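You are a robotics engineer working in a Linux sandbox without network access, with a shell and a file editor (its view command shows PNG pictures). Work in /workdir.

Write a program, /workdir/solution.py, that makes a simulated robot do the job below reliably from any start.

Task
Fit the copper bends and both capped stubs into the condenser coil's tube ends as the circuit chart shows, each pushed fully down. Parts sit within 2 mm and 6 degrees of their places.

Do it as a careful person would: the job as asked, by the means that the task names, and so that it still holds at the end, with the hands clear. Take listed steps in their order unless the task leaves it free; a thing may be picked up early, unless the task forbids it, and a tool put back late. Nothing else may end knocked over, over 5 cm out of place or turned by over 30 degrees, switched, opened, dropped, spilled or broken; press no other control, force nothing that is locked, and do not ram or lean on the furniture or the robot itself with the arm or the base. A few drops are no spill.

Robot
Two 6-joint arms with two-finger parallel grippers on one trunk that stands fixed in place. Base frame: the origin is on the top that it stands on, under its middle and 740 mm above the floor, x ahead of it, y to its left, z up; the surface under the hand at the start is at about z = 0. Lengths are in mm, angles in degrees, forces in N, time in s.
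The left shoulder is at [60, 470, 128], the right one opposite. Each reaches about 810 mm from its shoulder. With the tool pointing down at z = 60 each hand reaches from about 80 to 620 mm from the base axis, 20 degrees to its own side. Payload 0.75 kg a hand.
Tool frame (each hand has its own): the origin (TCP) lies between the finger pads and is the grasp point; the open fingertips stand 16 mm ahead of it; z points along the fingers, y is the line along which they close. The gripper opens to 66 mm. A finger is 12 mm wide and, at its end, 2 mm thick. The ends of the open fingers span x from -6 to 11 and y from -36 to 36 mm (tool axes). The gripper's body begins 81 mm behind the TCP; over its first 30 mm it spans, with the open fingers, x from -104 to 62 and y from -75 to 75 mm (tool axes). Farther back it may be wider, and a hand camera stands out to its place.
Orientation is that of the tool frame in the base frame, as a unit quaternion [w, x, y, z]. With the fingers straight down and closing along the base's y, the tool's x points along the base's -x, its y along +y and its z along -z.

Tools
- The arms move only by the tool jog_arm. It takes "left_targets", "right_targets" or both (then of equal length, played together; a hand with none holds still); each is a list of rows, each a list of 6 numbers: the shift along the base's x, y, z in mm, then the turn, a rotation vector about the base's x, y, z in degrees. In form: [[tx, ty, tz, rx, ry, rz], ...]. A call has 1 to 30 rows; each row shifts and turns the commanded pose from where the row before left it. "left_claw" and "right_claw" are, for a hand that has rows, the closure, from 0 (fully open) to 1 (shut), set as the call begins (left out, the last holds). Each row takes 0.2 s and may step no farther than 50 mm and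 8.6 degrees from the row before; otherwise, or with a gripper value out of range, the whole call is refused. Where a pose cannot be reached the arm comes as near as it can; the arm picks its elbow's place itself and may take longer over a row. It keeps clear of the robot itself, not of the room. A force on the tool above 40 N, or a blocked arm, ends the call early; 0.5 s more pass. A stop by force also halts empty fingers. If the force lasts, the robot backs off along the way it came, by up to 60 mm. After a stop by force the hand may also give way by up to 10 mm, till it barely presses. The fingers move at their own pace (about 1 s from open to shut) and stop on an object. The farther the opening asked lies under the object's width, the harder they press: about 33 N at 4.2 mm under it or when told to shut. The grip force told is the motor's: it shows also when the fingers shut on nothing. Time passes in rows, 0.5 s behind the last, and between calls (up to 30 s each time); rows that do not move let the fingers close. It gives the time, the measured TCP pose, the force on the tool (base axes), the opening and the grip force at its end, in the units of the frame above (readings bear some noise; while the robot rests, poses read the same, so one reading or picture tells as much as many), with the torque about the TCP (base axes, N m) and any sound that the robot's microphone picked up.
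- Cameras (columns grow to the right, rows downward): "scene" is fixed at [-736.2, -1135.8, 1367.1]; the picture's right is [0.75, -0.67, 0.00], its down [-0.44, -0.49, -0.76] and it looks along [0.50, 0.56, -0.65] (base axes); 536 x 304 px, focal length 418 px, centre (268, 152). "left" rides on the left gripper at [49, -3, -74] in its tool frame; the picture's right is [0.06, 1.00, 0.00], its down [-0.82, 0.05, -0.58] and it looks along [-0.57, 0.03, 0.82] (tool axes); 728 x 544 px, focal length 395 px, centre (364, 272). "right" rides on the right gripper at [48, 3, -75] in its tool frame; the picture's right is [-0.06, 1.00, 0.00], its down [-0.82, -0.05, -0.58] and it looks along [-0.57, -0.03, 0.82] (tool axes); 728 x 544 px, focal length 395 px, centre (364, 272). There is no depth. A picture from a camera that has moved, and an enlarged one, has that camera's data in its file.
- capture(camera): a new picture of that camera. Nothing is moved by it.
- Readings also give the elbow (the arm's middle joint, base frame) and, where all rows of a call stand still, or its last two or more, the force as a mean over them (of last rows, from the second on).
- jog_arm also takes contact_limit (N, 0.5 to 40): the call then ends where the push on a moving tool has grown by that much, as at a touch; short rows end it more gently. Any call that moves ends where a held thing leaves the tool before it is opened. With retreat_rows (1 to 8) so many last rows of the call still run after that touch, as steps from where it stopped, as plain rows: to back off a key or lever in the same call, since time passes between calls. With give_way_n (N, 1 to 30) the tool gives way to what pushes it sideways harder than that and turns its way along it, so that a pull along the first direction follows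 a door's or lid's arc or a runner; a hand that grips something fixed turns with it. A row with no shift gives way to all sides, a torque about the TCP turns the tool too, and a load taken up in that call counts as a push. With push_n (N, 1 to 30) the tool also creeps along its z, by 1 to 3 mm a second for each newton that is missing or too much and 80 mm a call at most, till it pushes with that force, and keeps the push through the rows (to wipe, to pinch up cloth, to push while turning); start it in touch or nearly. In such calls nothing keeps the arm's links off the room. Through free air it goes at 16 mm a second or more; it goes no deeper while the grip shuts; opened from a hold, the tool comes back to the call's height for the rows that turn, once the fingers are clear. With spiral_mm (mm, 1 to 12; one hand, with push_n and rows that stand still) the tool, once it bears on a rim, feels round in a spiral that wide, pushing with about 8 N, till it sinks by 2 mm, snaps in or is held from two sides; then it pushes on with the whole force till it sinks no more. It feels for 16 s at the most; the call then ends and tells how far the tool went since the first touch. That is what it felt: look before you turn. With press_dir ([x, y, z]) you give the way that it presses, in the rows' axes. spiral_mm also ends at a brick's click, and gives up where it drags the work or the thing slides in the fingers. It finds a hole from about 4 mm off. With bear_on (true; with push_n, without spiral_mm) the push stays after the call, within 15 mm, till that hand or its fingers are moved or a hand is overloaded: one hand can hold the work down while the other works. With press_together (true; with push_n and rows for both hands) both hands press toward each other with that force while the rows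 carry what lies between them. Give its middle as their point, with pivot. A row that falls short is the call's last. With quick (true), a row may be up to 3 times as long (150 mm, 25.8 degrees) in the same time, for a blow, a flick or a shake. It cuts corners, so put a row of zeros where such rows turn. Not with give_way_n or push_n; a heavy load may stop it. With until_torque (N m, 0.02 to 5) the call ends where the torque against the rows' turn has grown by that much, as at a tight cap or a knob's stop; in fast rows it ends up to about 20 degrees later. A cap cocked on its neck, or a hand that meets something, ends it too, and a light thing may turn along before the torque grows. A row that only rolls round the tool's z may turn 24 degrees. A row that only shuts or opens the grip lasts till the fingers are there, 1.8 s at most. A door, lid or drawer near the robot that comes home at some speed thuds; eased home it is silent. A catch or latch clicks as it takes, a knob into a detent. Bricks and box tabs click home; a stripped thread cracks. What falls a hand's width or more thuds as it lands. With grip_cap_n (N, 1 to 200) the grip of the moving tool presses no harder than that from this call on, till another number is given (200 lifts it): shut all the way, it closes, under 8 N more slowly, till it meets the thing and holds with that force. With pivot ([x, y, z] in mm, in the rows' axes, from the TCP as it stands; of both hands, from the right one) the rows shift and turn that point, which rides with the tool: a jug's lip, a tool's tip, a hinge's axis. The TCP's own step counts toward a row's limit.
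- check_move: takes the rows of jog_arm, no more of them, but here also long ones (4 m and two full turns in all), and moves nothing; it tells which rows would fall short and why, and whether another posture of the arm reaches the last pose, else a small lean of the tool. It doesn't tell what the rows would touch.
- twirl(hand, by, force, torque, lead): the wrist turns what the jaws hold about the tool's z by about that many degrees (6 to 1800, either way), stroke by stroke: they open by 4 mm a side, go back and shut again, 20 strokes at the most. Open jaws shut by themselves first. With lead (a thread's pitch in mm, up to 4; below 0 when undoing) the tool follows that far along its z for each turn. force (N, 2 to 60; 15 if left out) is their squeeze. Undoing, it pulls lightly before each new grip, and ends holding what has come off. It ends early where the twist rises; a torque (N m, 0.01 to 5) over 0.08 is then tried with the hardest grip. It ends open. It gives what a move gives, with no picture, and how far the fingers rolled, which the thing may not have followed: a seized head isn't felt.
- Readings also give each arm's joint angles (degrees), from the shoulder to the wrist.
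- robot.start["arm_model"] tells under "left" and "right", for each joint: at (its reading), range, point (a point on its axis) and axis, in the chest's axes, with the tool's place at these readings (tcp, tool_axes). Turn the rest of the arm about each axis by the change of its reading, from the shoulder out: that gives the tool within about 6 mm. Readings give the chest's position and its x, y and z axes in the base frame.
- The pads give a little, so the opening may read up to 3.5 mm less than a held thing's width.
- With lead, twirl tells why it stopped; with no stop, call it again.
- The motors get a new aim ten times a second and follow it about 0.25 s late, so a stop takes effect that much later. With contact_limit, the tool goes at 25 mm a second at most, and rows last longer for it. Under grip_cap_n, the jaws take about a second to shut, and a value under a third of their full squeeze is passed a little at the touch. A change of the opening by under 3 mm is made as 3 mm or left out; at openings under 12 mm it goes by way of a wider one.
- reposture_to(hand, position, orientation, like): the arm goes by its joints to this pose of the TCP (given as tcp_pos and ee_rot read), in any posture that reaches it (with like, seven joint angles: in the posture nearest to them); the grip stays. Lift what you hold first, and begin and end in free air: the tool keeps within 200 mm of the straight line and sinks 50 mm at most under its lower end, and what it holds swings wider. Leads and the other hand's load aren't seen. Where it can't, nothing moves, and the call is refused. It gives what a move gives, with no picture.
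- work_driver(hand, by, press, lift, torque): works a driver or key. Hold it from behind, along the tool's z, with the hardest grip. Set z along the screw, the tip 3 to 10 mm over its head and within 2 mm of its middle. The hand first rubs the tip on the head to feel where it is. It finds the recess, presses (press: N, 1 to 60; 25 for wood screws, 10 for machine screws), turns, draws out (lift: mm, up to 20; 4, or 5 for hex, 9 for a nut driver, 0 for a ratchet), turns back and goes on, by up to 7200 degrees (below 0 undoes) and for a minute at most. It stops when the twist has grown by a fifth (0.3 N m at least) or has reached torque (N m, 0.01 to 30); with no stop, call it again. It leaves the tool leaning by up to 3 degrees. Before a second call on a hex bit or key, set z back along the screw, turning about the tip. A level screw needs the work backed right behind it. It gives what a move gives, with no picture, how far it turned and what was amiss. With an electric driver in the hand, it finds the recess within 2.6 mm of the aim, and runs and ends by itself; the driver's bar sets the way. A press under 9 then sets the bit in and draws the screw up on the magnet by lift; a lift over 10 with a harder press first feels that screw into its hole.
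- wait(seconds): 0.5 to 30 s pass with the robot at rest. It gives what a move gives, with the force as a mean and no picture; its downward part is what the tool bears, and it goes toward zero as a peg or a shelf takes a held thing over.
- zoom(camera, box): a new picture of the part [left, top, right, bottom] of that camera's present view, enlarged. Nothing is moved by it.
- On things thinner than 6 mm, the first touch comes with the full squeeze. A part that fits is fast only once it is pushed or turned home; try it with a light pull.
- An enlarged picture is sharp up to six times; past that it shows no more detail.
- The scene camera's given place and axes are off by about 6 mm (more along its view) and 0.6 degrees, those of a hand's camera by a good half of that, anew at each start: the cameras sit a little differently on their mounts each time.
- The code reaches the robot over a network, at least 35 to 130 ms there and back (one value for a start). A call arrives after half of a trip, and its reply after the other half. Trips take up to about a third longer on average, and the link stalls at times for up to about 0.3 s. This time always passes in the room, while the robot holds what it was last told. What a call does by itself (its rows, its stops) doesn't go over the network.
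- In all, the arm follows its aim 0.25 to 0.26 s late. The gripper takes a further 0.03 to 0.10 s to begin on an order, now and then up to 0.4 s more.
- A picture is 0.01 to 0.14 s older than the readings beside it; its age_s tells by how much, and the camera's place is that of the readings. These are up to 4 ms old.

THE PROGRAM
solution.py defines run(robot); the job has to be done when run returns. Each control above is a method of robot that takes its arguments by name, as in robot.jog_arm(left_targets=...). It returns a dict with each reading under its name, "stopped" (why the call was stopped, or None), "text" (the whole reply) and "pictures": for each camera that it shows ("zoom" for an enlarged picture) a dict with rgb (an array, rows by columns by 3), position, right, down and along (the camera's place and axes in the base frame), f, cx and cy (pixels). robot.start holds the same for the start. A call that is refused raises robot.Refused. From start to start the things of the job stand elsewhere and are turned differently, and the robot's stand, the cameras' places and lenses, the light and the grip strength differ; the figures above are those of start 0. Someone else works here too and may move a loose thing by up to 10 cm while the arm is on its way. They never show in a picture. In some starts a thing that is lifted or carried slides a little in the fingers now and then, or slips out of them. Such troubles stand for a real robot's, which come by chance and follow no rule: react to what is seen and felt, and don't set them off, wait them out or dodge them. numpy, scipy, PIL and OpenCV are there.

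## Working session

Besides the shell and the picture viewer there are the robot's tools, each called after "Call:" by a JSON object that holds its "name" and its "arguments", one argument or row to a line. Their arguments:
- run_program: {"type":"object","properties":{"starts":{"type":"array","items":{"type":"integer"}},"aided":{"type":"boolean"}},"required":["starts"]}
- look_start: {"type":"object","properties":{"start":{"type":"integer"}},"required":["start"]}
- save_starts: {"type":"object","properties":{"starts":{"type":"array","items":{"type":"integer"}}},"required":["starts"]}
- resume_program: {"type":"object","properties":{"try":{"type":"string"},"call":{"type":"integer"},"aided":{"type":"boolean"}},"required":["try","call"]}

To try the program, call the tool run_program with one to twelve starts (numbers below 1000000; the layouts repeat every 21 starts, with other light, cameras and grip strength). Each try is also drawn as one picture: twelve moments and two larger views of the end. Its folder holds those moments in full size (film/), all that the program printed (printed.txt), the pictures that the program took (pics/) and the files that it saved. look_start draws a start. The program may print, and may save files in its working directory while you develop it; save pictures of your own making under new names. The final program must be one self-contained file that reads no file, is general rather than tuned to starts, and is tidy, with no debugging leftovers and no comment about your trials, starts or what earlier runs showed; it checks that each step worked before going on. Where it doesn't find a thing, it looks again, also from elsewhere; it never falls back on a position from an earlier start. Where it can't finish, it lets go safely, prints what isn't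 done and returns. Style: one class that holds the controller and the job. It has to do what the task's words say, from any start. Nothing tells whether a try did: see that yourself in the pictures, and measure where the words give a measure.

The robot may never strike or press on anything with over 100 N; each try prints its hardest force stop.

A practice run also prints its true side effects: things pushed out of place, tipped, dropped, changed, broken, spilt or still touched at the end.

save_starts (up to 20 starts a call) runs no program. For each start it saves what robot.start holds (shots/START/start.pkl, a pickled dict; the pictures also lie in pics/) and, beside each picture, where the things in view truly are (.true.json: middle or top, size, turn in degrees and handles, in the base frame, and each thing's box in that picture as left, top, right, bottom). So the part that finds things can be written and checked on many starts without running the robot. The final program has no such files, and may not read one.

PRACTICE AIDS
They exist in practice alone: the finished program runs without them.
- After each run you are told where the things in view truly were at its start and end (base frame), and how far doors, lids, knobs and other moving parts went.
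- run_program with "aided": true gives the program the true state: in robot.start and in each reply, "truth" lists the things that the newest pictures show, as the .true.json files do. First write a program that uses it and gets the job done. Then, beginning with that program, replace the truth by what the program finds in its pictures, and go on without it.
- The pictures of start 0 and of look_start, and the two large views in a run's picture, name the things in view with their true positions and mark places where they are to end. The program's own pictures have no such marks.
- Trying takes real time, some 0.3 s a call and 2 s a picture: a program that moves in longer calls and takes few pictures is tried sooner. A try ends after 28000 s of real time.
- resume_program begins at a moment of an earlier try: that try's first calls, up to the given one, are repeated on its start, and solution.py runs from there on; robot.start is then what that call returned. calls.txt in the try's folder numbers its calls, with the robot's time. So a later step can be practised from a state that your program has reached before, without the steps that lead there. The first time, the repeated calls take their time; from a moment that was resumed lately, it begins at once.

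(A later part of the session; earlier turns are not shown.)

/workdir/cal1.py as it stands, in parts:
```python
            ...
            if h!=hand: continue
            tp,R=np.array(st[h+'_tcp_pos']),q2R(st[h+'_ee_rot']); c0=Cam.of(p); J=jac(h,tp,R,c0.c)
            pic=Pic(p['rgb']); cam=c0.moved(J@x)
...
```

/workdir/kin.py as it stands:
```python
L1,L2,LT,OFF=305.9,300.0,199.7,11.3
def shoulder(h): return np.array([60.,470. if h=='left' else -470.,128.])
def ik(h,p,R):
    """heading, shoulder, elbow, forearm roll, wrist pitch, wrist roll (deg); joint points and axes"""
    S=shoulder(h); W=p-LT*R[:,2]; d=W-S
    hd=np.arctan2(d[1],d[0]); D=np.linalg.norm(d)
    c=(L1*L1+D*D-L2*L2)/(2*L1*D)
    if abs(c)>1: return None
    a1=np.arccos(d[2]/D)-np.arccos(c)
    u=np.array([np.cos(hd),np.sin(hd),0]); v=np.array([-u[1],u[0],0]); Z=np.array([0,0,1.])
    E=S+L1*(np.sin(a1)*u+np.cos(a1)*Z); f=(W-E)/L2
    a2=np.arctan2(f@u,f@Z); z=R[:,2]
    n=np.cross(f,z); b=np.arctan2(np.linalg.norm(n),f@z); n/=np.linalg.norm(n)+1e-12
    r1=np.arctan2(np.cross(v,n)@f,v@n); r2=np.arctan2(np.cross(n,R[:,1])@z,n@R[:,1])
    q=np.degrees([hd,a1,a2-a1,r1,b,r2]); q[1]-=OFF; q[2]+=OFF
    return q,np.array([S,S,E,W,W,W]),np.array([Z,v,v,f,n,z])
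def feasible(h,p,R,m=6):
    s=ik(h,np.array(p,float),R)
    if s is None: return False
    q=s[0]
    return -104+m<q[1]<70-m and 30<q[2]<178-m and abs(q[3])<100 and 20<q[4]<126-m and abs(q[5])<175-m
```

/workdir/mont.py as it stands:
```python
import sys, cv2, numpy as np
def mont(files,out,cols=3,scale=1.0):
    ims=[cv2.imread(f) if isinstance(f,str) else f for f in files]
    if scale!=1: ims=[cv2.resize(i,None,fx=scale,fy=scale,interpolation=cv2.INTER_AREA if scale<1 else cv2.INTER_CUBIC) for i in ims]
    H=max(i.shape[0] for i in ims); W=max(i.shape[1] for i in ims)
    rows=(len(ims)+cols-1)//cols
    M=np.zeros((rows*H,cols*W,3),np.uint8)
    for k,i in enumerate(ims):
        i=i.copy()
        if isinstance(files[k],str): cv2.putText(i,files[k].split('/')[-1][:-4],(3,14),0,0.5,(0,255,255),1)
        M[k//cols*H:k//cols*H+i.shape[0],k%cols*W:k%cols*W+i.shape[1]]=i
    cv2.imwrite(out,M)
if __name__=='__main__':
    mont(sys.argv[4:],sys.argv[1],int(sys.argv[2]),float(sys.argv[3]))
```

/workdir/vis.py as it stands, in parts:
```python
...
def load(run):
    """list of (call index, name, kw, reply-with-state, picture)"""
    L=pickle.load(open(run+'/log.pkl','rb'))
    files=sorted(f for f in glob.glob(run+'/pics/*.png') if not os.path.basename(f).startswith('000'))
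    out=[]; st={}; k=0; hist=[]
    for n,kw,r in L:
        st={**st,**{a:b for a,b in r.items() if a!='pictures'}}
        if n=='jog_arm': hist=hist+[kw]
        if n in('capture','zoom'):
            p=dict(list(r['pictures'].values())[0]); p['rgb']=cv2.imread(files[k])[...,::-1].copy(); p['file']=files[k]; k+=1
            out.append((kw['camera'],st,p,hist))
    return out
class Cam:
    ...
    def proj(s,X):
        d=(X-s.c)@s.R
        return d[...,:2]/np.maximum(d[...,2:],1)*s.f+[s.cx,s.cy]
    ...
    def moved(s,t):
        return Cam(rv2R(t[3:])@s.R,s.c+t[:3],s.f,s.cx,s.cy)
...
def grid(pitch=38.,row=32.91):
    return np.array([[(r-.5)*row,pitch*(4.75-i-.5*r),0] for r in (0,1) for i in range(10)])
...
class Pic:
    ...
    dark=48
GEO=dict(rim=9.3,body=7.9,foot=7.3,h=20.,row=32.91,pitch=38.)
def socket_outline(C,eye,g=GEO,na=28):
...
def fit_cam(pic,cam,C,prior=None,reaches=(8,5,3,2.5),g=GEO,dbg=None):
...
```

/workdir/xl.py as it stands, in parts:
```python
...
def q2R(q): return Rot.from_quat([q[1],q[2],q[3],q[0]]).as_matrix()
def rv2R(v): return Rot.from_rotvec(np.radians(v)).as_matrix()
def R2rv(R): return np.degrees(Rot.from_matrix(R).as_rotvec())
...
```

View /workdir/tmp/a.png

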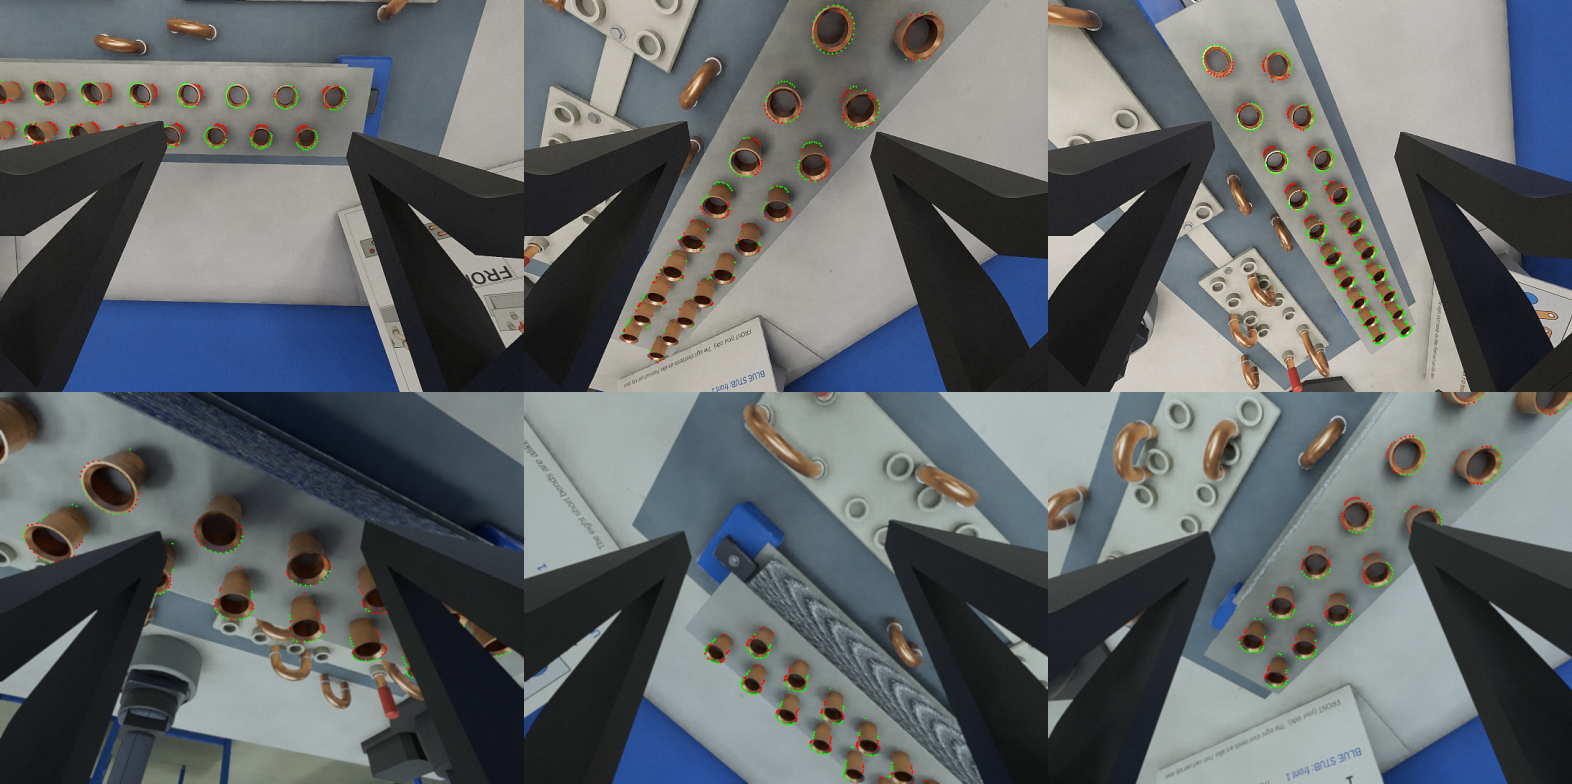

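```bash
cd /workdir && cat > cal2.py <<'EOF'
from vis import *
import vis, sys
from mont import mont
from scipy.optimize import least_squares
run=sys.argv[1]; rec=pickle.load(open(run+'/rec.pkl','rb'))
for hand in ('left','right'):
    R=[r for r in rec if r['h']==hand and r['res']['inl']>100]
    pics=[Pic(cv2.imread(r['file'])[...,::-1].copy()) for r in R]; cams=[r['res']['cam'] for r in R]
    g=dict(GEO); O=R[0]['C'].mean(0); k1=0
    for it in range(7):
        C=grid(38,g['row'])+O; S=np.zeros((9,9)); b=np.zeros(9); fr=[]
        for i,(pic,r) in enumerate(zip(pics,R)):
            cam=cams[i]
            res=fit_cam(pic,cam,C,g=g,reaches=(6,4) if it<4 else (3,2.5))
            if res is None: continue
            cams[i]=cam=res['cam']; X,n,N,kind,idx,rr=[res[k] for k in('X','n','N','kind','idx','r')]; u=cam.proj(X); fr.append(res['frac'])
            d=lambda dX:((cam.proj(X+dX*.01)-u)*n).sum(1)/.01
            un=(u-[cam.cx,cam.cy]); r2=(un**2).sum(1)/cam.f**2
            Jg=np.stack([d(N*(kind==0)[:,None]),d(N*(kind==2)[:,None]),d(N*(kind==1)[:,None]),d(np.array([0,0,-1.])*(kind==1)[:,None]),d(np.array([1.,0,0])*((idx>=10)-.5)[:,None]),(un*n).sum(1)/cam.f,n[:,0],n[:,1],(un*n).sum(1)*r2/100],1)
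            Jp=np.stack([((cam.moved(e).proj(X)-u)*n).sum(1)/.01 for e in np.eye(6)*.01],1)
            w=1/(1+(rr/(2 if it<3 else .7))**2)
            A=Jp.T@(Jp*w[:,None]); B=Jp.T@(Jg*w[:,None]); S+=Jg.T@(Jg*w[:,None])-B.T@np.linalg.solve(A,B); b+=Jg.T@(w*rr)-B.T@np.linalg.solve(A,Jp.T@(w*rr))
        dx=np.linalg.solve(S[:8,:8],b[:8]); full=np.linalg.solve(S,b)
        for k,v in zip(('rim','body','foot','h','row'),dx): g[k]+=v
        for c in cams: c.f+=dx[5]; c.cx+=dx[6]; c.cy+=dx[7]
        print(hand,{k:round(float(v),2) for k,v in g.items()},round(cams[0].f,1),round(cams[0].cx,1),round(cams[0].cy,1),'k1',round(full[8]/100,4),'frac',round(np.mean(fr),2))
EOF
time python3 cal2.py runs/007_start0
```

```text
left {'rim': 8.77, 'body': 7.48, 'foot': 6.88, 'h': 18.6, 'row': 32.96, 'pitch': 38.0} 386.1 364.5 266.6 k1 -0.0021 frac 0.33
left {'rim': 8.66, 'body': 7.33, 'foot': 6.83, 'h': 18.12, 'row': 32.89, 'pitch': 38.0} 386.2 363.7 269.0 k1 -0.011 frac 0.43
left {'rim': 8.72, 'body': 7.38, 'foot': 6.93, 'h': 17.82, 'row': 32.92, 'pitch': 38.0} 389.5 364.1 269.7 k1 -0.0033 frac 0.6
left {'rim': 8.75, 'body': 7.4, 'foot': 6.93, 'h': 17.84, 'row': 32.92, 'pitch': 38.0} 393.1 363.7 271.3 k1 -0.001 frac 0.64
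left {'rim': 8.77, 'body': 7.41, 'foot': 6.92, 'h': 17.86, 'row': 32.91, 'pitch': 38.0} 394.9 363.4 271.9 k1 -0.0001 frac 0.66
left {'rim': 8.78, 'body': 7.41, 'foot': 6.92, 'h': 17.85, 'row': 32.91, 'pitch': 38.0} 395.1 363.3 272.0 k1 -0.0002 frac 0.66
left {'rim': 8.78, 'body': 7.41, 'foot': 6.91, 'h': 17.85, 'row': 32.91, 'pitch': 38.0} 395.1 363.3 272.0 k1 -0.0002 frac 0.66
right {'rim': 8.73, 'body': 7.41, 'foot': 6.65, 'h': 18.45, 'row': 32.92, 'pitch': 38.0} 386.4 364.7 265.3 k1 0.001 frac 0.31
right {'rim': 8.66, 'body': 7.28, 'foot': 6.74, 'h': 17.85, 'row': 32.85, 'pitch': 38.0} 385.0 365.0 266.6 k1 -0.0028 frac 0.52
right {'rim': 8.68, 'body': 7.31, 'foot': 6.86, 'h': 17.67, 'row': 32.84, 'pitch': 38.0} 388.5 364.1 268.7 k1 -0.0021 frac 0.67
right {'rim': 8.7, 'body': 7.32, 'foot': 6.9, 'h': 17.67, 'row': 32.86, 'pitch': 38.0} 390.0 363.6 269.1 k1 -0.0005 frac 0.72
right {'rim': 8.72, 'body': 7.33, 'foot': 6.9, 'h': 17.66, 'row': 32.89, 'pitch': 38.0} 390.2 363.4 269.3 k1 -0.0006 frac 0.72
right {'rim': 8.72, 'body': 7.33, 'foot': 6.9, 'h': 17.66, 'row': 32.88, 'pitch': 38.0} 390.2 363.4 269.4 k1 -0.0006 frac 0.72
right {'rim': 8.73, 'body': 7.33, 'foot': 6.9, 'h': 17.66, 'row': 32.89, 'pitch': 38.0} 390.3 363.4 269.3 k1 -0.0006 frac 0.72
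real	0m8.578s
user	0m7.938s
sys	0m0.767s
```

```bash
cd /workdir && sed -i 's/GEO=dict(rim=9.3,body=7.9,foot=7.3,h=20./GEO=dict(rim=8.76,body=7.38,foot=6.91,h=17.8/; s/p\[.f.\],p\[.cx.\],p\[.cy.\])/p["f"],p["cx"]-.5,p["cy"]-.5)/' vis.py && python3 cal1.py runs/007_start0:0 runs/007_start4:50 runs/007_start7:-50; for s in 0 4 7; do python3 cal2.py runs/007_start$s | awk 'NR%7==0'; done
```

```text
fail runs/007_start0/pics/046_left.png
runs/007_start0 left [  0.1   0.3  -0.5   0.7  -2.    3.2  -3.    1.9  -2.2   0.1  -0.4   0.2  -5.    0.1 -15.9]
fail runs/007_start0/pics/093_right.png
fail runs/007_start0/pics/095_right.png
fail runs/007_start0/pics/100_right.png
runs/007_start0 right [ -0.7   1.   -0.1   3.7   1.5  -1.1  -3.8  -0.5   1.   -0.1  -0.   -0.1  13.8  -8.6 -14. ]
fail runs/007_start4/pics/035_left.png
fail runs/007_start4/pics/042_left.png
fail runs/007_start4/pics/044_left.png
fail runs/007_start4/pics/070_left.png
runs/007_start4 left [ -0.4   0.5  -0.    2.1  -0.4  -0.6  -3.8   0.2  -0.3  -0.3  -0.2  -0.    2.9  -2.4 -14.3]
runs/007_start4 right [ -0.6   0.5   0.5  -4.6  -1.5  -1.5  -1.5   2.4  -1.1   0.7  -0.4  -0.3 -10.4  11.2 -16.2]
runs/007_start7 left [  1.3   0.1  -0.2  -3.3  -0.8  -3.2  -0.1   0.5   1.9  -0.1  -0.2  -0.3   0.1   1.2 -13.4]
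runs/007_start7 right [ -1.7   0.2  -1.6   2.9  -0.1  -1.2   3.   -1.6  -3.2   0.3  -0.3   0.   -5.   -0.1 -24.2]
left {'rim': 8.78, 'body': 7.41, 'foot': 6.91, 'h': 17.85, 'row': 32.91, 'pitch': 38.0} 395.2 363.4 272.0 k1 -0.0003 frac 0.65
right {'rim': 8.73, 'body': 7.35, 'foot': 6.91, 'h': 17.7, 'row': 32.88, 'pitch': 38.0} 392.0 363.5 270.8 k1 -0.0006 frac 0.7
left {'rim': 8.7, 'body': 7.4, 'foot': 6.89, 'h': 17.79, 'row': 32.91, 'pitch': 38.0} 393.0 363.6 270.9 k1 -0.0003 frac 0.71
right {'rim': 8.81, 'body': 7.48, 'foot': 6.9, 'h': 17.91, 'row': 32.88, 'pitch': 38.0} 393.2 363.3 270.9 k1 -0.0008 frac 0.67
left {'rim': 8.77, 'body': 7.37, 'foot': 6.9, 'h': 17.7, 'row': 32.87, 'pitch': 38.0} 393.6 363.7 271.2 k1 0.0003 frac 0.71
right {'rim': 8.78, 'body': 7.43, 'foot': 6.91, 'h': 17.83, 'row': 32.9, 'pitch': 38.0} 394.6 363.8 271.6 k1 -0.0001 frac 0.7
```

```bash
cd /workdir && cat > cal3.py <<'EOF'
from vis import *
import sys
runs=sys.argv[1:]
D=[]
for ri,run in enumerate(runs):
    rec=pickle.load(open(run+'/rec.pkl','rb')); L=pickle.load(open(run+'/log.pkl','rb'))
    for r in rec:
        if r['res']['frac']<.4: continue
        h=r['h']; st=r['st']; p,R=np.array(st[h+'_tcp_pos']),q2R(st[h+'_ee_rot']); q,P,A=ik(h,p,R); c0=r['c0']; c=r['res']['cam']
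        prev=[x for n,kw,x in L if h+'_tcp_pos' in x and x['time_s']<st['time_s']-.01][-1]
        q0=ik(h,np.array(prev[h+'_tcp_pos']),q2R(prev[h+'_ee_rot']))[0]
        k=np.pi/180; J=np.vstack([np.cross(A,c0.c-P).T*k,A.T]); Jm=np.block([[R,np.zeros((3,3))],[np.zeros((3,3)),R]])
        z=np.r_[c.c-c0.c,R2rv(c.R@c0.R.T)]
        # gravity torques (N m) about the joints, from rough masses
        coms=[(1,.79,P[1]+(P[2]-P[1])*.68),(2,.32,P[2]+(P[3]-P[2])*.35),(3,.41,P[2]+(P[3]-P[2])*.84),(4,.115,P[3]+R[:,2]*46),(5,.6,P[3]+R[:,2]*110-R[:,0]*8)]
        tau=np.array([sum(m*9.81e-3*np.cross(x-P[j],[0,0,-1])@A[j] for l,m,x in coms if l>=j) for j in range(6)])
        F=np.array(st[h+'_force']); T=np.array(st[h+'_torque']); tf=np.array([A[j]@(np.cross(p-P[j],F)/1000+T) for j in range(6)])
        D.append(dict(ri=ri,a=ri*2+(h=='right'),J=J,Jm=Jm,z=z,tau=tau,tf=tf,dq=q-q0,q=q,Rn=np.linalg.inv(r['res']['A'])*6,c=c0.c,O=r['C'].mean(0),file=r['file']))
na=2*len(runs)
def solve(extra,sj,sx):
    ne=extra(D[0]).shape[1]; n=12*na+4*len(runs)+ne*na
    pri=np.r_[np.tile([2]*6+[2.5]*3+[.4]*3,na),np.tile([20,20,20,3],len(runs)),np.tile(sx,na)]
    N=np.diag(1/pri**2); b=np.zeros(n); Hs=[]
    for d in D:
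        H=np.zeros((6,n)); H[:,12*d['a']:12*d['a']+12]=np.hstack([d['J'],d['Jm']]); o=12*na+4*d['ri']
        H[:3,o:o+3]=-np.eye(3); H[:,o+3]=-np.r_[np.cross([0,0,1],d['c']-d['O'])*np.pi/180,0,0,1]
        o=12*na+4*len(runs)+ne*d['a']; H[:,o:o+ne]=d['J']@extra(d)
        W=np.linalg.inv(d['Rn']+d['J']@np.diag(np.array(sj)**2)@d['J'].T+np.diag([.1]*3+[.02]*3)**2); N+=H.T@W@H; b+=H.T@W@d['z']; Hs.append((H,W))
    x=np.linalg.solve(N,b); rs=np.array([d['z']-H@x for d,(H,W) in zip(D,Hs)])
    rq=np.array([np.diag(np.array(sj)**2)@d['J'].T@W@r for d,(H,W),r in zip(D,Hs,rs)])
    np.set_printoptions(precision=2)
    print('rms',rs.std(0),'joint',rq.std(0),'chi',np.mean([r@W@r for r,(H,W) in zip(rs,Hs)]))
    for a in range(na): print(' ',x[12*a:12*a+12],x[12*na+4*len(runs)+ne*a:][:ne])
    print(' coil',x[12*na:12*na+4*len(runs)].reshape(-1,4).round(1).tolist())
    return rq
print(len(D),'pose sd',np.median([np.sqrt(np.diag(d['Rn'])) for d in D],0))
rq=solve(lambda d:np.diag(d['tau'])[:,1:5],[.3]*6,[.3,.5,3,3])
import matplotlib; matplotlib.use('Agg'); import matplotlib.pyplot as plt
f,ax=plt.subplots(4,6,figsize=(18,10)); col=[d['a'] for d in D]
for j in range(6):
    for i,k in enumerate(('dq','tf','tau','q')):
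        v=np.array([d[k][j] for d in D]); ax[i,j].scatter(np.tanh(v/3) if k=='dq' else v,rq[:,j],c=col,s=8,cmap='tab10'); ax[i,j].set_title(f'{k} {j}')
plt.tight_layout(); plt.savefig('tmp/a.png',dpi=85)
EOF
python3 cal3.py runs/007_start0 runs/007_start4 runs/007_start7
```

```text
155 pose sd [0.9 0.3 0.5 0.1 0.3 0.1]
rms [1.45 4.04 1.07 0.27 0.21 0.1 ] joint [0.19 0.52 0.6  0.24 0.26 0.21] chi 16.305239091545058
  [-0.81 -0.3   0.08  0.7  -1.76  3.45 -3.39  1.87 -3.31 -0.07 -0.28  0.1 ] [-0.03 -0.04 -0.12  0.58]
  [-2.15 -0.02  0.01  3.65  2.13 -1.45 -3.68 -0.08  2.72  0.15  0.09 -0.06] [-0.02  0.04  0.06 -0.88]
  [-0.65  1.99 -0.71  2.1  -0.91 -1.44 -4.03 -0.39 -2.52 -0.07 -0.22 -0.03] [-0.07  0.03 -0.41  0.19]
  [ 1.17  0.97 -0.72 -4.96 -1.27 -0.61 -2.51  2.4   0.65  0.3  -0.09 -0.09] [ 0.02  0.24 -0.27 -2.4 ]
  [ 1.72 -0.28  0.07 -3.26 -0.27 -3.65 -0.24  0.34 -1.77 -0.07 -0.17 -0.15] [-0.02 -0.1  -0.31  0.41]
  [-1.43  1.   -2.74  3.03 -1.02 -1.55  3.67 -1.81 -4.29  0.32 -0.4  -0.02] [-0.12  0.51 -1.48 -0.35]
 coil [[-4.3, -0.6, 19.4, -1.1], [-1.1, -3.2, 11.6, 0.6], [3.0, 2.2, 21.0, 0.6]]Traceback (most recent call last):
  File "/workdir/cal3.py", line 38, in <module>
    import matplotlib; matplotlib.use('Agg'); import matplotlib.pyplot as plt
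    ^^^^^^^^^^^^^^^^^
ModuleNotFoundError: No module named 'matplotlib'
```

View /workdir/tmp/a.png

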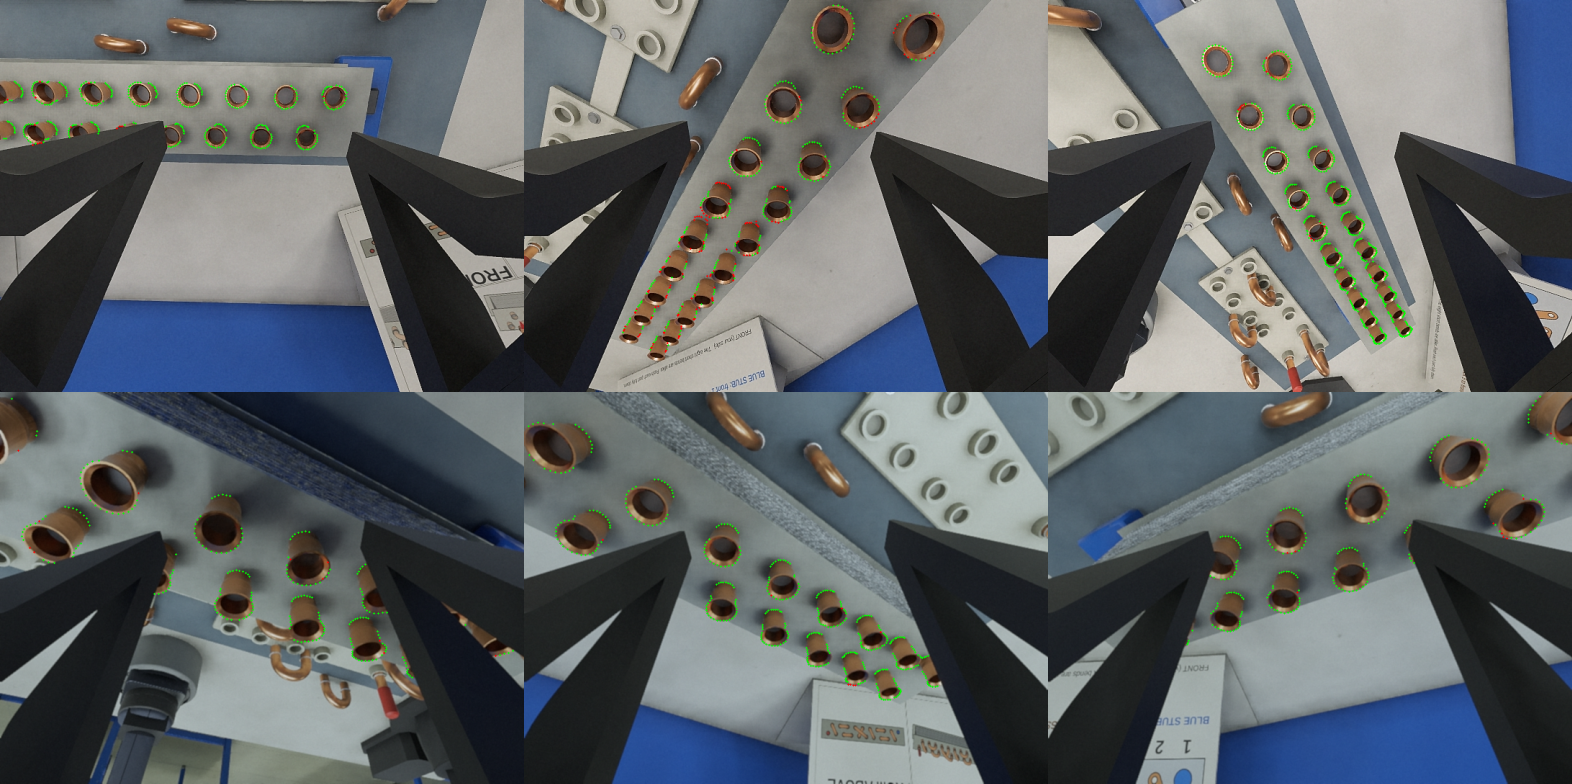

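```bash
cd /workdir && cat >> mont.py <<'EOF'
def scatter(x,y,c=None,title='',W=260,H=200):
    im=np.full((H,W,3),255,np.uint8); x=np.asarray(x,float); y=np.asarray(y,float)
    cols=[(200,0,0),(0,150,0),(0,0,220),(160,0,160),(0,140,200),(120,120,0),(0,0,0),(120,120,120)]
    x0,x1,y0,y1=x.min(),x.max()+1e-9,y.min(),y.max()+1e-9
    for i in range(len(x)):
        cv2.circle(im,(int(8+(x[i]-x0)/(x1-x0)*(W-16)),int(H-8-(y[i]-y0)/(y1-y0)*(H-30))),2,cols[c[i]%8] if c is not None else cols[0],-1)
    cv2.putText(im,f'{title} x[{x0:.1f},{x1:.1f}] y[{y0:.2f},{y1:.2f}]',(2,12),0,.38,(0,0,0),1); im[-1]=0; im[:,-1]=0
    return im
EOF
python3 - <<'EOF'
s=open('/workdir/cal3.py').read()
s=s[:s.index('import matplotlib')]
s=s.replace("rq=solve(lambda","""import io,contextlib
for _ in range(2):
    with contextlib.redirect_stdout(io.StringIO()): solve(lambda d:np.diag(d['tau'])[:,1:5],[.3]*6,[.3,.5,3,3])
    print([(d['file'],int(d['chi'])) for d in D if d['chi']>40]); m=max(40,max(d['chi'] for d in D)/3); D=[d for d in D if d['chi']<m]
rq=solve(lambda""").replace("    return rq","    for d,r,(H,W) in zip(D,rs,Hs): d['chi']=r@W@r\n    return rq")
s+='''
from mont import *
col=[d['a'] for d in D]; ims=[]
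for k in ('dq','tf','tau','q'):
    for j in range(6):
        v=np.array([d[k][j] for d in D]); ims.append(scatter(np.tanh(v/3) if k=='dq' else v,rq[:,j],col,f'{k}{j}'))
mont(ims,'tmp/a.png',6)
'''
open('/workdir/cal3.py','w').write(s)
EOF
python3 cal3.py runs/007_start0 runs/007_start4 runs/007_start7
```

```text
155 pose sd [0.9 0.3 0.5 0.1 0.3 0.1]
[('runs/007_start0/pics/028_left.png', 46), ('runs/007_start0/pics/060_left.png', 44), ('runs/007_start4/pics/139_right.png', 1357), ('runs/007_start7/pics/096_right.png', 42), ('runs/007_start7/pics/126_right.png', 607)]
[('runs/007_start0/pics/028_left.png', 46), ('runs/007_start0/pics/060_left.png', 44), ('runs/007_start7/pics/096_right.png', 40)]
rms [0.78 0.43 0.75 0.13 0.18 0.08] joint [0.07 0.06 0.1  0.08 0.08 0.08] chi 0.8138307116306503
  [-0.98 -0.61 -0.13  0.78 -1.45  3.17 -3.52  1.65 -2.77 -0.02 -0.17  0.09] [ 0.   -0.02  0.28  0.48]
  [-2.03 -0.06  0.02  3.65  2.21 -1.43 -3.68 -0.08  2.46  0.15  0.09 -0.06] [-0.02  0.02  0.   -0.86]
  [-0.74  1.21 -0.37  2.08 -0.57 -1.01 -3.98 -0.08 -1.98 -0.19 -0.22 -0.03] [-0.05  0.01 -0.21  0.33]
  [ 1.87  1.23 -0.9  -5.05 -0.96  0.52 -2.77  0.4   0.51  0.21  0.03  0.01] [-0.04  0.21 -0.88 -1.  ]
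  [ 1.48 -0.29  0.14 -3.26 -0.34 -3.48 -0.12  0.62 -0.61 -0.05 -0.18 -0.15] [-0.03 -0.07 -0.06  0.48]
  [-1.01  0.01 -0.22  2.93 -1.29 -0.72  4.39 -1.86 -4.06  0.29 -0.39  0.02] [-0.02  0.01 -0.42 -0.1 ]
 coil [[-5.4, -0.2, 20.2, -1.0], [-3.7, -1.0, 13.9, 0.1], [0.3, 1.7, 19.8, 0.1]]
```

View /workdir/tmp/a.png

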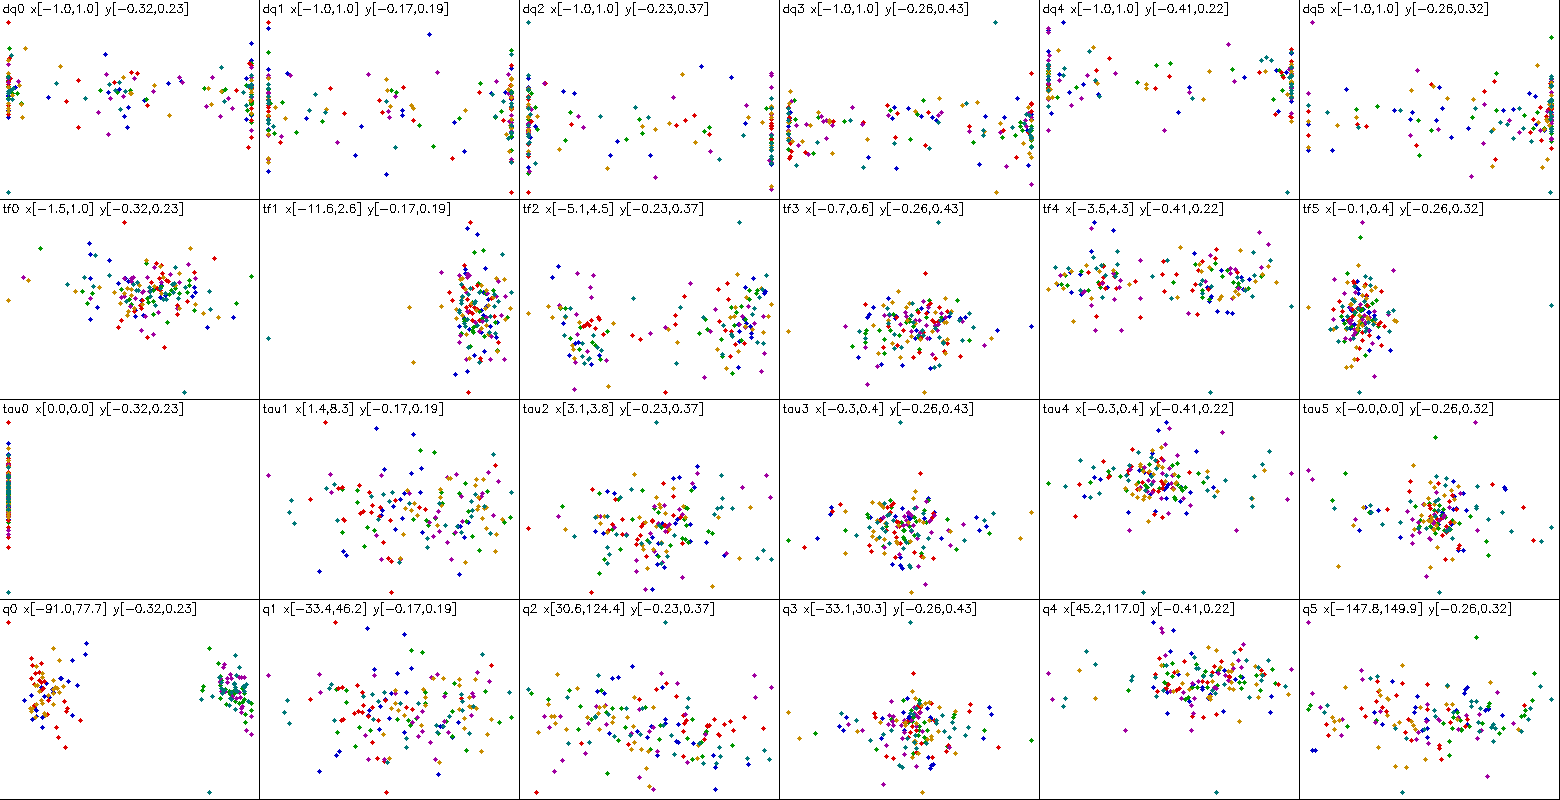

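```bash
cd /workdir && cat > cal4.py <<'EOF'
from vis import *
import sys
from scipy.optimize import least_squares
from mont import *
runs=sys.argv[1:]
D=[]
bad=['007_start4/pics/139','007_start7/pics/126','007_start0/pics/028','007_start0/pics/060','007_start7/pics/096']
for ri,run in enumerate(runs):
    for r in pickle.load(open(run+'/rec.pkl','rb')):
        if r['res']['frac']<.5 or any(b in r['file'] for b in bad): continue
        h=r['h']; st=r['st']; p,R=np.array(st[h+'_tcp_pos']),q2R(st[h+'_ee_rot']); q,P,A=ik(h,p,R); c0=r['c0']; c=r['res']['cam']
        coms=[(1,.79,P[1]+(P[2]-P[1])*.68),(2,.32,P[2]+(P[3]-P[2])*.35),(3,.41,P[2]+(P[3]-P[2])*.84),(4,.115,P[3]+R[:,2]*46),(5,.6,P[3]+R[:,2]*110-R[:,0]*8)]
        tau=np.array([sum(m*9.81e-3*np.cross(x-P[j],[0,0,-1])@A[j] for l,m,x in coms if l>=j) for j in range(6)])
        D.append(dict(ri=ri,a=ri*2+(h=='right'),P=P,A=A,R=R,c0=c0,c=c,tau=tau,q=q,W=np.linalg.cholesky(np.linalg.inv(np.linalg.inv(r['res']['A'])*4+np.diag([.2]*3+[.04]*3)**2)).T,O=r['C'].mean(0)))
na=2*len(runs); S=lambda k:np.array([d[k] for d in D]); P,A,R,tau,q,W,O,a,ri=[S(k) for k in 'P A R tau q W O a ri'.split()]
c0=np.array([d['c0'].c for d in D]); R0=np.array([d['c0'].R for d in D]); cm=np.array([d['c'].c for d in D]); Rm=np.array([d['c'].R for d in D])
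mv=lambda M,v:np.einsum('nij,nj->ni',M,v)
def run_fit(name,feat,sx,shared=False):
    F=feat; ne=F.shape[2]
    pri=np.r_[np.tile([2.5]*6+[2.5]*3+[.4]*3,na),[20,20],np.tile([5,5,2],len(runs)),np.tile(sx,1 if shared else na)]
    def res(x,raw=False):
        X=x[:12*na].reshape(na,12)[a]; g=x[12*na:12*na+2]; co=x[12*na+2:12*na+2+3*len(runs)].reshape(-1,3)[ri]; E=x[12*na+2+3*len(runs):].reshape(-1,ne)[a*0 if shared else a]
        dq=X[:,:6]+mv(F,E); c=c0+mv(R,X[:,6:9]); Rc=rv2R(mv(R,X[:,9:]))@R0
        for j in range(5,-1,-1):
            Q=rv2R(A[:,j]*dq[:,j:j+1]); c=P[:,j]+mv(Q,c-P[:,j]); Rc=Q@Rc
        Q=rv2R(np.c_[0*co[:,:2],-co[:,2]]); c=O+mv(Q,c-O-np.c_[g[0]+co[:,0],co[:,1],g[1]+0*co[:,0]]); Rc=Q@Rc
        r=np.c_[cm-c,R2rv(Rm@Rc.transpose(0,2,1))]
        return r if raw else np.r_[mv(W,r).ravel(),x/pri]
    s=least_squares(res,np.zeros(len(pri)),loss='soft_l1',f_scale=2); x=s.x; r=res(x,True); np.set_printoptions(precision=2)
    print(name,'cost',round(s.cost),'rms',r.std(0),'mad',np.median(abs(r),0)*1.48,'coil',x[12*na:12*na+2+3*len(runs)])
    E=x[12*na+2+3*len(runs):].reshape(-1,ne)
    for k in range(na): print('   ',x[12*k:12*k+12],E[k] if not shared else E[0] if k==0 else '')
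    return r
dg=lambda v:np.stack([np.diag(t) for t in v])
run_fit('none',dg(tau)[:,:,:1],[1e-3])
run_fit('grav shared',dg(tau)[:,:,1:5],[.3,.5,3,3],True)
run_fit('grav',dg(tau)[:,:,1:5],[.1,.2,1,1])
run_fit('scale',dg(q/100),[1]*6)
EOF
time python3 cal4.py runs/007_start0 runs/007_start4 runs/007_start7
```

```text
none cost 512 rms [0.78 0.54 0.7  0.13 0.2  0.05] mad [0.74 0.39 0.47 0.08 0.24 0.04] coil [-3.39 19.05 -1.46 -0.58 -1.01 -1.98 -0.77  0.08  3.35  1.39  0.17]
    [-1.03 -0.51  0.22  0.91 -2.02  3.21 -3.31  2.16 -4.18  0.05 -0.21  0.02] [0.]
    [-2.06 -0.2  -0.02  3.5   2.37 -1.4  -3.7  -0.2   4.62  0.13  0.02 -0.01] [0.]
    [-0.79  0.67 -0.56  1.89 -0.09 -1.05 -4.3  -0.37 -4.34 -0.33 -0.09  0.03] [0.]
    [ 2.    0.93 -0.79 -5.06 -0.29  0.62 -2.36  0.33 -0.94  0.15  0.08  0.02] [0.]
    [ 1.3  -0.5   0.09 -3.02 -0.57 -3.74  0.02  0.73 -0.6   0.03 -0.2  -0.07] [0.]
    [-0.87 -0.15 -0.05  2.79 -1.37 -0.71  4.42 -1.86 -3.88  0.26 -0.32  0.1 ] [0.]
grav shared cost 505 rms [0.78 0.55 0.7  0.13 0.2  0.05] mad [0.72 0.38 0.48 0.08 0.24 0.04] coil [-3.48 19.65 -1.43 -0.62 -1.01 -1.99 -0.86  0.07  3.32  1.26  0.17]
    [-1.05 -0.53  0.49  0.93 -2.04  3.2  -3.32  2.15 -4.85  0.05 -0.2   0.02] [ 0.   -0.07 -0.22 -0.08]
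    [-2.06 -0.24  0.25  3.5   2.37 -1.39 -3.7  -0.18  4.08  0.13  0.03 -0.01] 
    [-0.8   0.65 -0.32  1.89 -0.08 -1.06 -4.28 -0.39 -4.89 -0.33 -0.09  0.03] 
    [ 2.01  0.9  -0.5  -5.05 -0.3   0.63 -2.34  0.33 -1.58  0.15  0.09  0.02] 
    [ 1.28 -0.5   0.33 -3.02 -0.57 -3.76  0.02  0.69 -1.25  0.02 -0.19 -0.06] 
    [-0.87 -0.18  0.21  2.8  -1.34 -0.7   4.46 -1.83 -4.37  0.27 -0.32  0.1 ] 
grav cost 391 rms [0.77 0.5  0.63 0.12 0.22 0.04] mad [0.65 0.41 0.41 0.07 0.25 0.04] coil [-3.53 19.48 -2.07 -0.73 -1.   -1.    0.42  0.05  2.91  1.54  0.19]
    [-1.12 -0.73  0.44  0.9  -2.    3.12 -3.37  2.07 -4.47  0.06 -0.16  0.02] [ 0.03 -0.06  0.18 -0.2 ]
    [-1.99 -0.49  0.4   3.5   2.36 -1.32 -3.79 -0.1   4.5   0.15  0.05 -0.02] [ 0.03 -0.09  0.12 -0.11]
    [-0.6   0.73 -0.37  1.89 -0.18 -0.83 -3.98 -0.02 -5.43 -0.28 -0.18  0.01] [-0.02  0.   -0.99 -0.46]
    [ 1.93  1.91 -1.05 -4.93 -0.46  0.62 -2.02  0.06 -3.88  0.15  0.01  0.02] [-0.08  0.03 -2.71 -0.72]
    [ 1.24 -0.81  1.07 -3.02 -0.6  -3.81 -0.05  0.64 -0.54  0.02 -0.19 -0.07] [ 0.03 -0.25  0.16  0.35]
    [-0.8  -0.24 -0.05  2.8  -1.31 -0.65  4.41 -1.79 -3.89  0.27 -0.32  0.08] [ 0.01 -0.01 -0.01  0.04]
scale cost 306 rms [0.61 0.45 0.61 0.12 0.19 0.06] mad [0.51 0.29 0.44 0.07 0.19 0.04] coil [-3.43 19.01 -2.86 -0.39 -0.96  0.18 -0.55  0.03  2.43  1.41  0.19]
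    [-0.93 -0.69  0.76  0.87 -1.44  3.04 -3.37  2.01 -3.41  0.08 -0.14  0.03] [ 0.38 -0.04 -0.57 -0.4  -0.53  0.05]
    [-1.87 -0.34  0.4   3.5   2.37 -1.3  -3.73 -0.07  4.69  0.15  0.06 -0.02] [-0.06 -0.03 -0.3  -0.26 -0.1   0.01]
    [-1.07  0.93 -0.88  1.97 -0.26 -0.79 -3.91  0.15 -5.11 -0.27 -0.22  0.  ] [-0.82 -0.24  0.23  0.83  0.1  -0.06]
    [ 2.25  1.34 -0.9  -4.98 -1.14  0.47 -2.27  0.06 -3.7   0.19 -0.01  0.01] [-0.78 -0.41  0.26  1.57  0.55  0.01]
    [ 1.4  -0.67  0.7  -3.05 -0.32 -3.79 -0.11  0.43 -0.17 -0.01 -0.17 -0.09] [ 0.27 -0.19 -0.55 -0.22 -0.38  0.05]
    [-0.84 -0.25  0.45  2.82 -1.24 -0.61  4.48 -1.82 -3.85  0.27 -0.3   0.06] [ 0.09 -0.2  -0.41  0.02 -0.22 -0.  ]
real	0m9.663s
user	0m18.200s
sys	0m0.152s
```

```bash
cd /workdir
cat > an1.py <<'EOF'
from vis import *
from mont import *
import sys
rows=[]
for ri,run in enumerate(sys.argv[1:]):
    L=pickle.load(open(run+'/log.pkl','rb'))
    for hi,h in enumerate(('left','right')):
        st=L[0][2]; p,R=np.array(st[h+'_tcp_pos']),q2R(st[h+'_ee_rot']); qp=ik(h,p,R)[0]
        for n,kw,r in L[1:]:
            if n!='jog_arm' or h+'_targets' not in kw: continue
            for row in kw[h+'_targets']: p=p+row[:3]; R=rv2R(row[3:])@R
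            pm,Rm=np.array(r[h+'_tcp_pos']),q2R(r[h+'_ee_rot']); q=ik(h,pm,Rm)[0]
            if r['stopped']: p,R=pm,Rm; qp=q; continue
            c=ik(h,p,R)
            if c is not None and abs(c[0]-q).max()<4: rows.append(np.r_[ri*2+hi,c[0]-q,q-qp,q,len(kw[h+'_targets'])])
            qp=q
A=np.array(rows); col=A[:,0].astype(int); ims=[]
for j in range(6): ims.append(scatter(np.arcsinh(A[:,7+j]*2),A[:,1+j],col,f'dq{j}'))
for j in range(6): ims.append(scatter(A[:,13+j],A[:,1+j],(A[:,7+j]>0)*2,f'q{j}'))
mont(ims,'tmp/a.png',6)
EOF
python3 an1.py runs/007_start0 runs/007_start4 runs/007_start7
```

```text
(no output)
```

View /workdir/tmp/a.png

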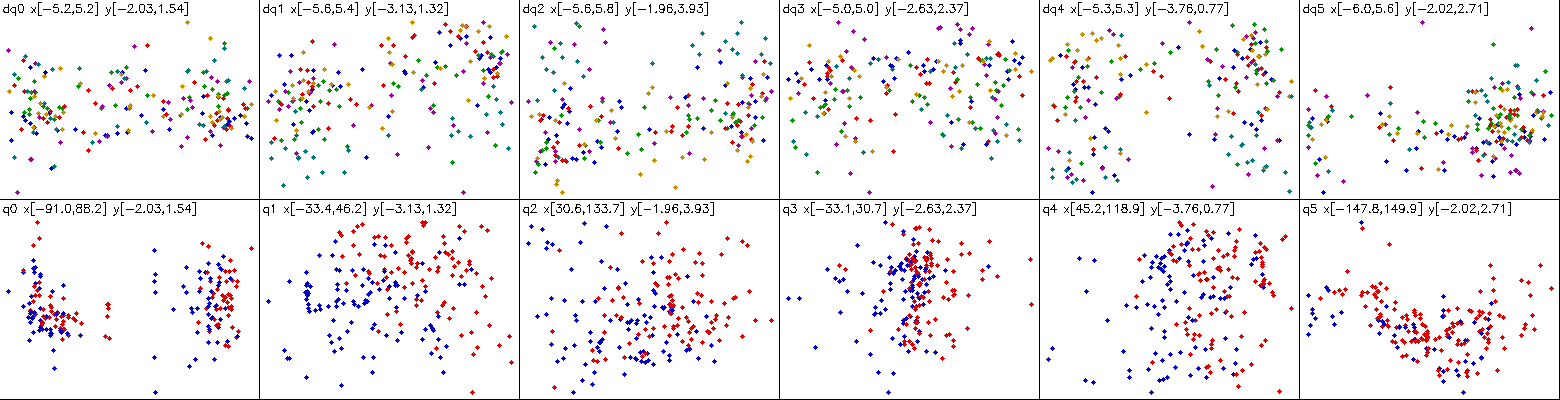

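```bash
cd /workdir && python3 -c "
from vis import *
L=pickle.load(open('runs/007_start0/log.pkl','rb')); h='left'
st=L[0][2]; p,R=np.array(st[h+'_tcp_pos']),q2R(st[h+'_ee_rot']); qp=ik(h,p,R)[0]; pp,Rp=p,R
np.set_printoptions(precision=2)
for n,kw,r in L[1:46]:
    if n!='jog_arm' or h+'_targets' not in kw: continue
    for row in kw[h+'_targets']: p=p+row[:3]; R=rv2R(row[3:])@R; pp=pp+row[:3]; Rp=rv2R(row[3:])@Rp
    pm,Rm=np.array(r[h+'_tcp_pos']),q2R(r[h+'_ee_rot']); q=ik(h,pm,Rm)[0]
    print((p-pm).round(1),R2rv(R@Rm.T).round(1),'dq',(q-qp).round(0),'short',ik(h,pp,Rp)[0]-q)
    qp=q; pp,Rp=pm,Rm
"
```

```text
[-2.5 -0.9 -7.4] [ 0.7  0.2 -0.1] dq [ 46. -57.  64.  -1.  -8.  45.] short [-0.9  -0.6   1.99  0.63 -0.98 -0.57]
[-1.4 -2.  -1.9] [ 0.3  0.1 -0.3] dq [-38.  34. -28.  -8.   0. -40.] short [ 0.09  0.45 -1.75 -0.17  0.97 -0.01]
[ 2.2 -4.7 -1.1] [-1.4  0.8  0.5] dq [-17.  13.  -2.   6. -10. -82.] short [ 0.68 -0.08 -0.09 -0.88 -1.   -0.08]
[ 0.8 -3.5 -1.4] [-1.1  1.   0.2] dq [-0.  2. -3.  2.  2. -3.] short [-0.09 -0.05  0.19 -0.05  0.29  0.2 ]
[ 0.9 -1.5 -1.4] [ 0.1  0.5 -0.2] dq [ -9. -41.  54.   1. -28.  61.] short [-0.41 -0.75  0.79  0.79 -0.64 -0.48]
[ 3.6 -3.2 -1.5] [ 0.5  0.1 -0.1] dq [ 0.  2. -9.  3. 13. 14.] short [ 0.11  0.55 -0.53  0.51  0.21  0.15]
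[ 2.3 -0.7 -0.2] [-0.2 -0.6  0.4] dq [  6.  -1.  -1.  14. -11.  23.] short [-0.35 -0.98  0.93  0.51 -0.55 -0.97]
[ 0.9 -2.8 -3.5] [ 0.4 -0.5 -0.5] dq [ 37.  14. -18. -36.  16.  27.] short [-0.5   0.37  0.12  0.21 -0.09  0.55]
[ 0.4 -3.5 -2.8] [ 0.9 -0.4 -0.4] dq [-1.  4. -5.  1.  4. -0.] short [-0.27  0.27 -0.56  0.31  0.55 -0.51]
[-0.1 -1.8 -4.9] [ 0.2 -1.1 -0.1] dq [-37. -23.  37.  22. -15.   4.] short [-0.1  -0.52  0.88  0.13 -0.73 -0.41]
[ 2.4 -3.7 -1.7] [ 0.4 -0.5 -0.3] dq [ 29.  22. -32. -24.   8.   5.] short [ 0.31  0.83 -1.56 -0.5   1.08  0.28]
[ 2.2 -6.7 -2.2] [ 0.1 -1.4 -0.3] dq [-13.   7.  -3.  18.  -1.   6.] short [-0.54  0.02  0.05  0.63 -0.75 -0.58]
[-2.  -0.6  1.2] [ 0.2 -1.1 -0.5] dq [-1. -4.  0.  0.  6.  0.] short [-0.   -1.25  1.03 -0.14  0.52  0.13]
[-0.8 -1.8  1.1] [-0.2 -1.4  0. ] dq [-0. -3.  3. -0. -2. -0.] short [ 0.06 -0.05  0.08 -0.   -0.59 -0.39]
[ 1.9 -5.4 -2.2] [ 0.2 -1.3 -0.2] dq [-2.  5. -7.  1.  4.  1.] short [ 0.01  1.27 -1.12  0.16  0.38  0.15]
[-0.9 -1.3  1.3] [-0.5 -1.3 -0.2] dq [ -5.  -9.  12.  -8. -16.   1.] short [-0.01 -1.29  1.01 -0.28 -0.25  0.38]
[ 2.5 -2.6 -2. ] [-0.1 -1.4  0.2] dq [ 17.  -9.  19. -14.  -6.  24.] short [ 0.09  0.83 -0.38  0.38 -0.18 -0.05]
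[ 2.3 -4.5 -3.2] [-0.9 -1.6  0.1] dq [-22.  28. -38.  25.   9.  12.] short [-0.34  0.34 -0.26  0.61 -0.14 -0.73]
[-0. -2.  4.] [-1.5 -2.2  0.3] dq [-0. -0.  1.  2. -4. -1.] short [-0.33 -1.31  0.75  0.41 -0.19 -0.57]
[ 2.7 -0.3 -4.3] [-0.3 -1.7 -0.1] dq [ 12. -33.  37.  -0.   6.   6.] short [ 0.67  0.94  0.7  -0.05 -0.54  0.77]
[ 4.4 -3.9 -2.3] [-0.7 -2.   0. ] dq [  6.  22. -26.  -1.  -6.   3.] short [-0.07  0.41 -0.92 -0.04 -0.02  0.05]
[ 0.8 -1.6 -0.7] [-0.4 -2.2  0.3] dq [  8. -12.  20.  -0.  -4.   4.] short [-0.32 -0.8   0.65  0.28  0.21 -0.73]
[ 3.9 -3.7 -2.6] [-0.7 -2.1  0.1] dq [-21.   0. -14.  16.  11.   0.] short [ 0.13  0.85 -0.6   0.35  0.09 -0.1 ]
```

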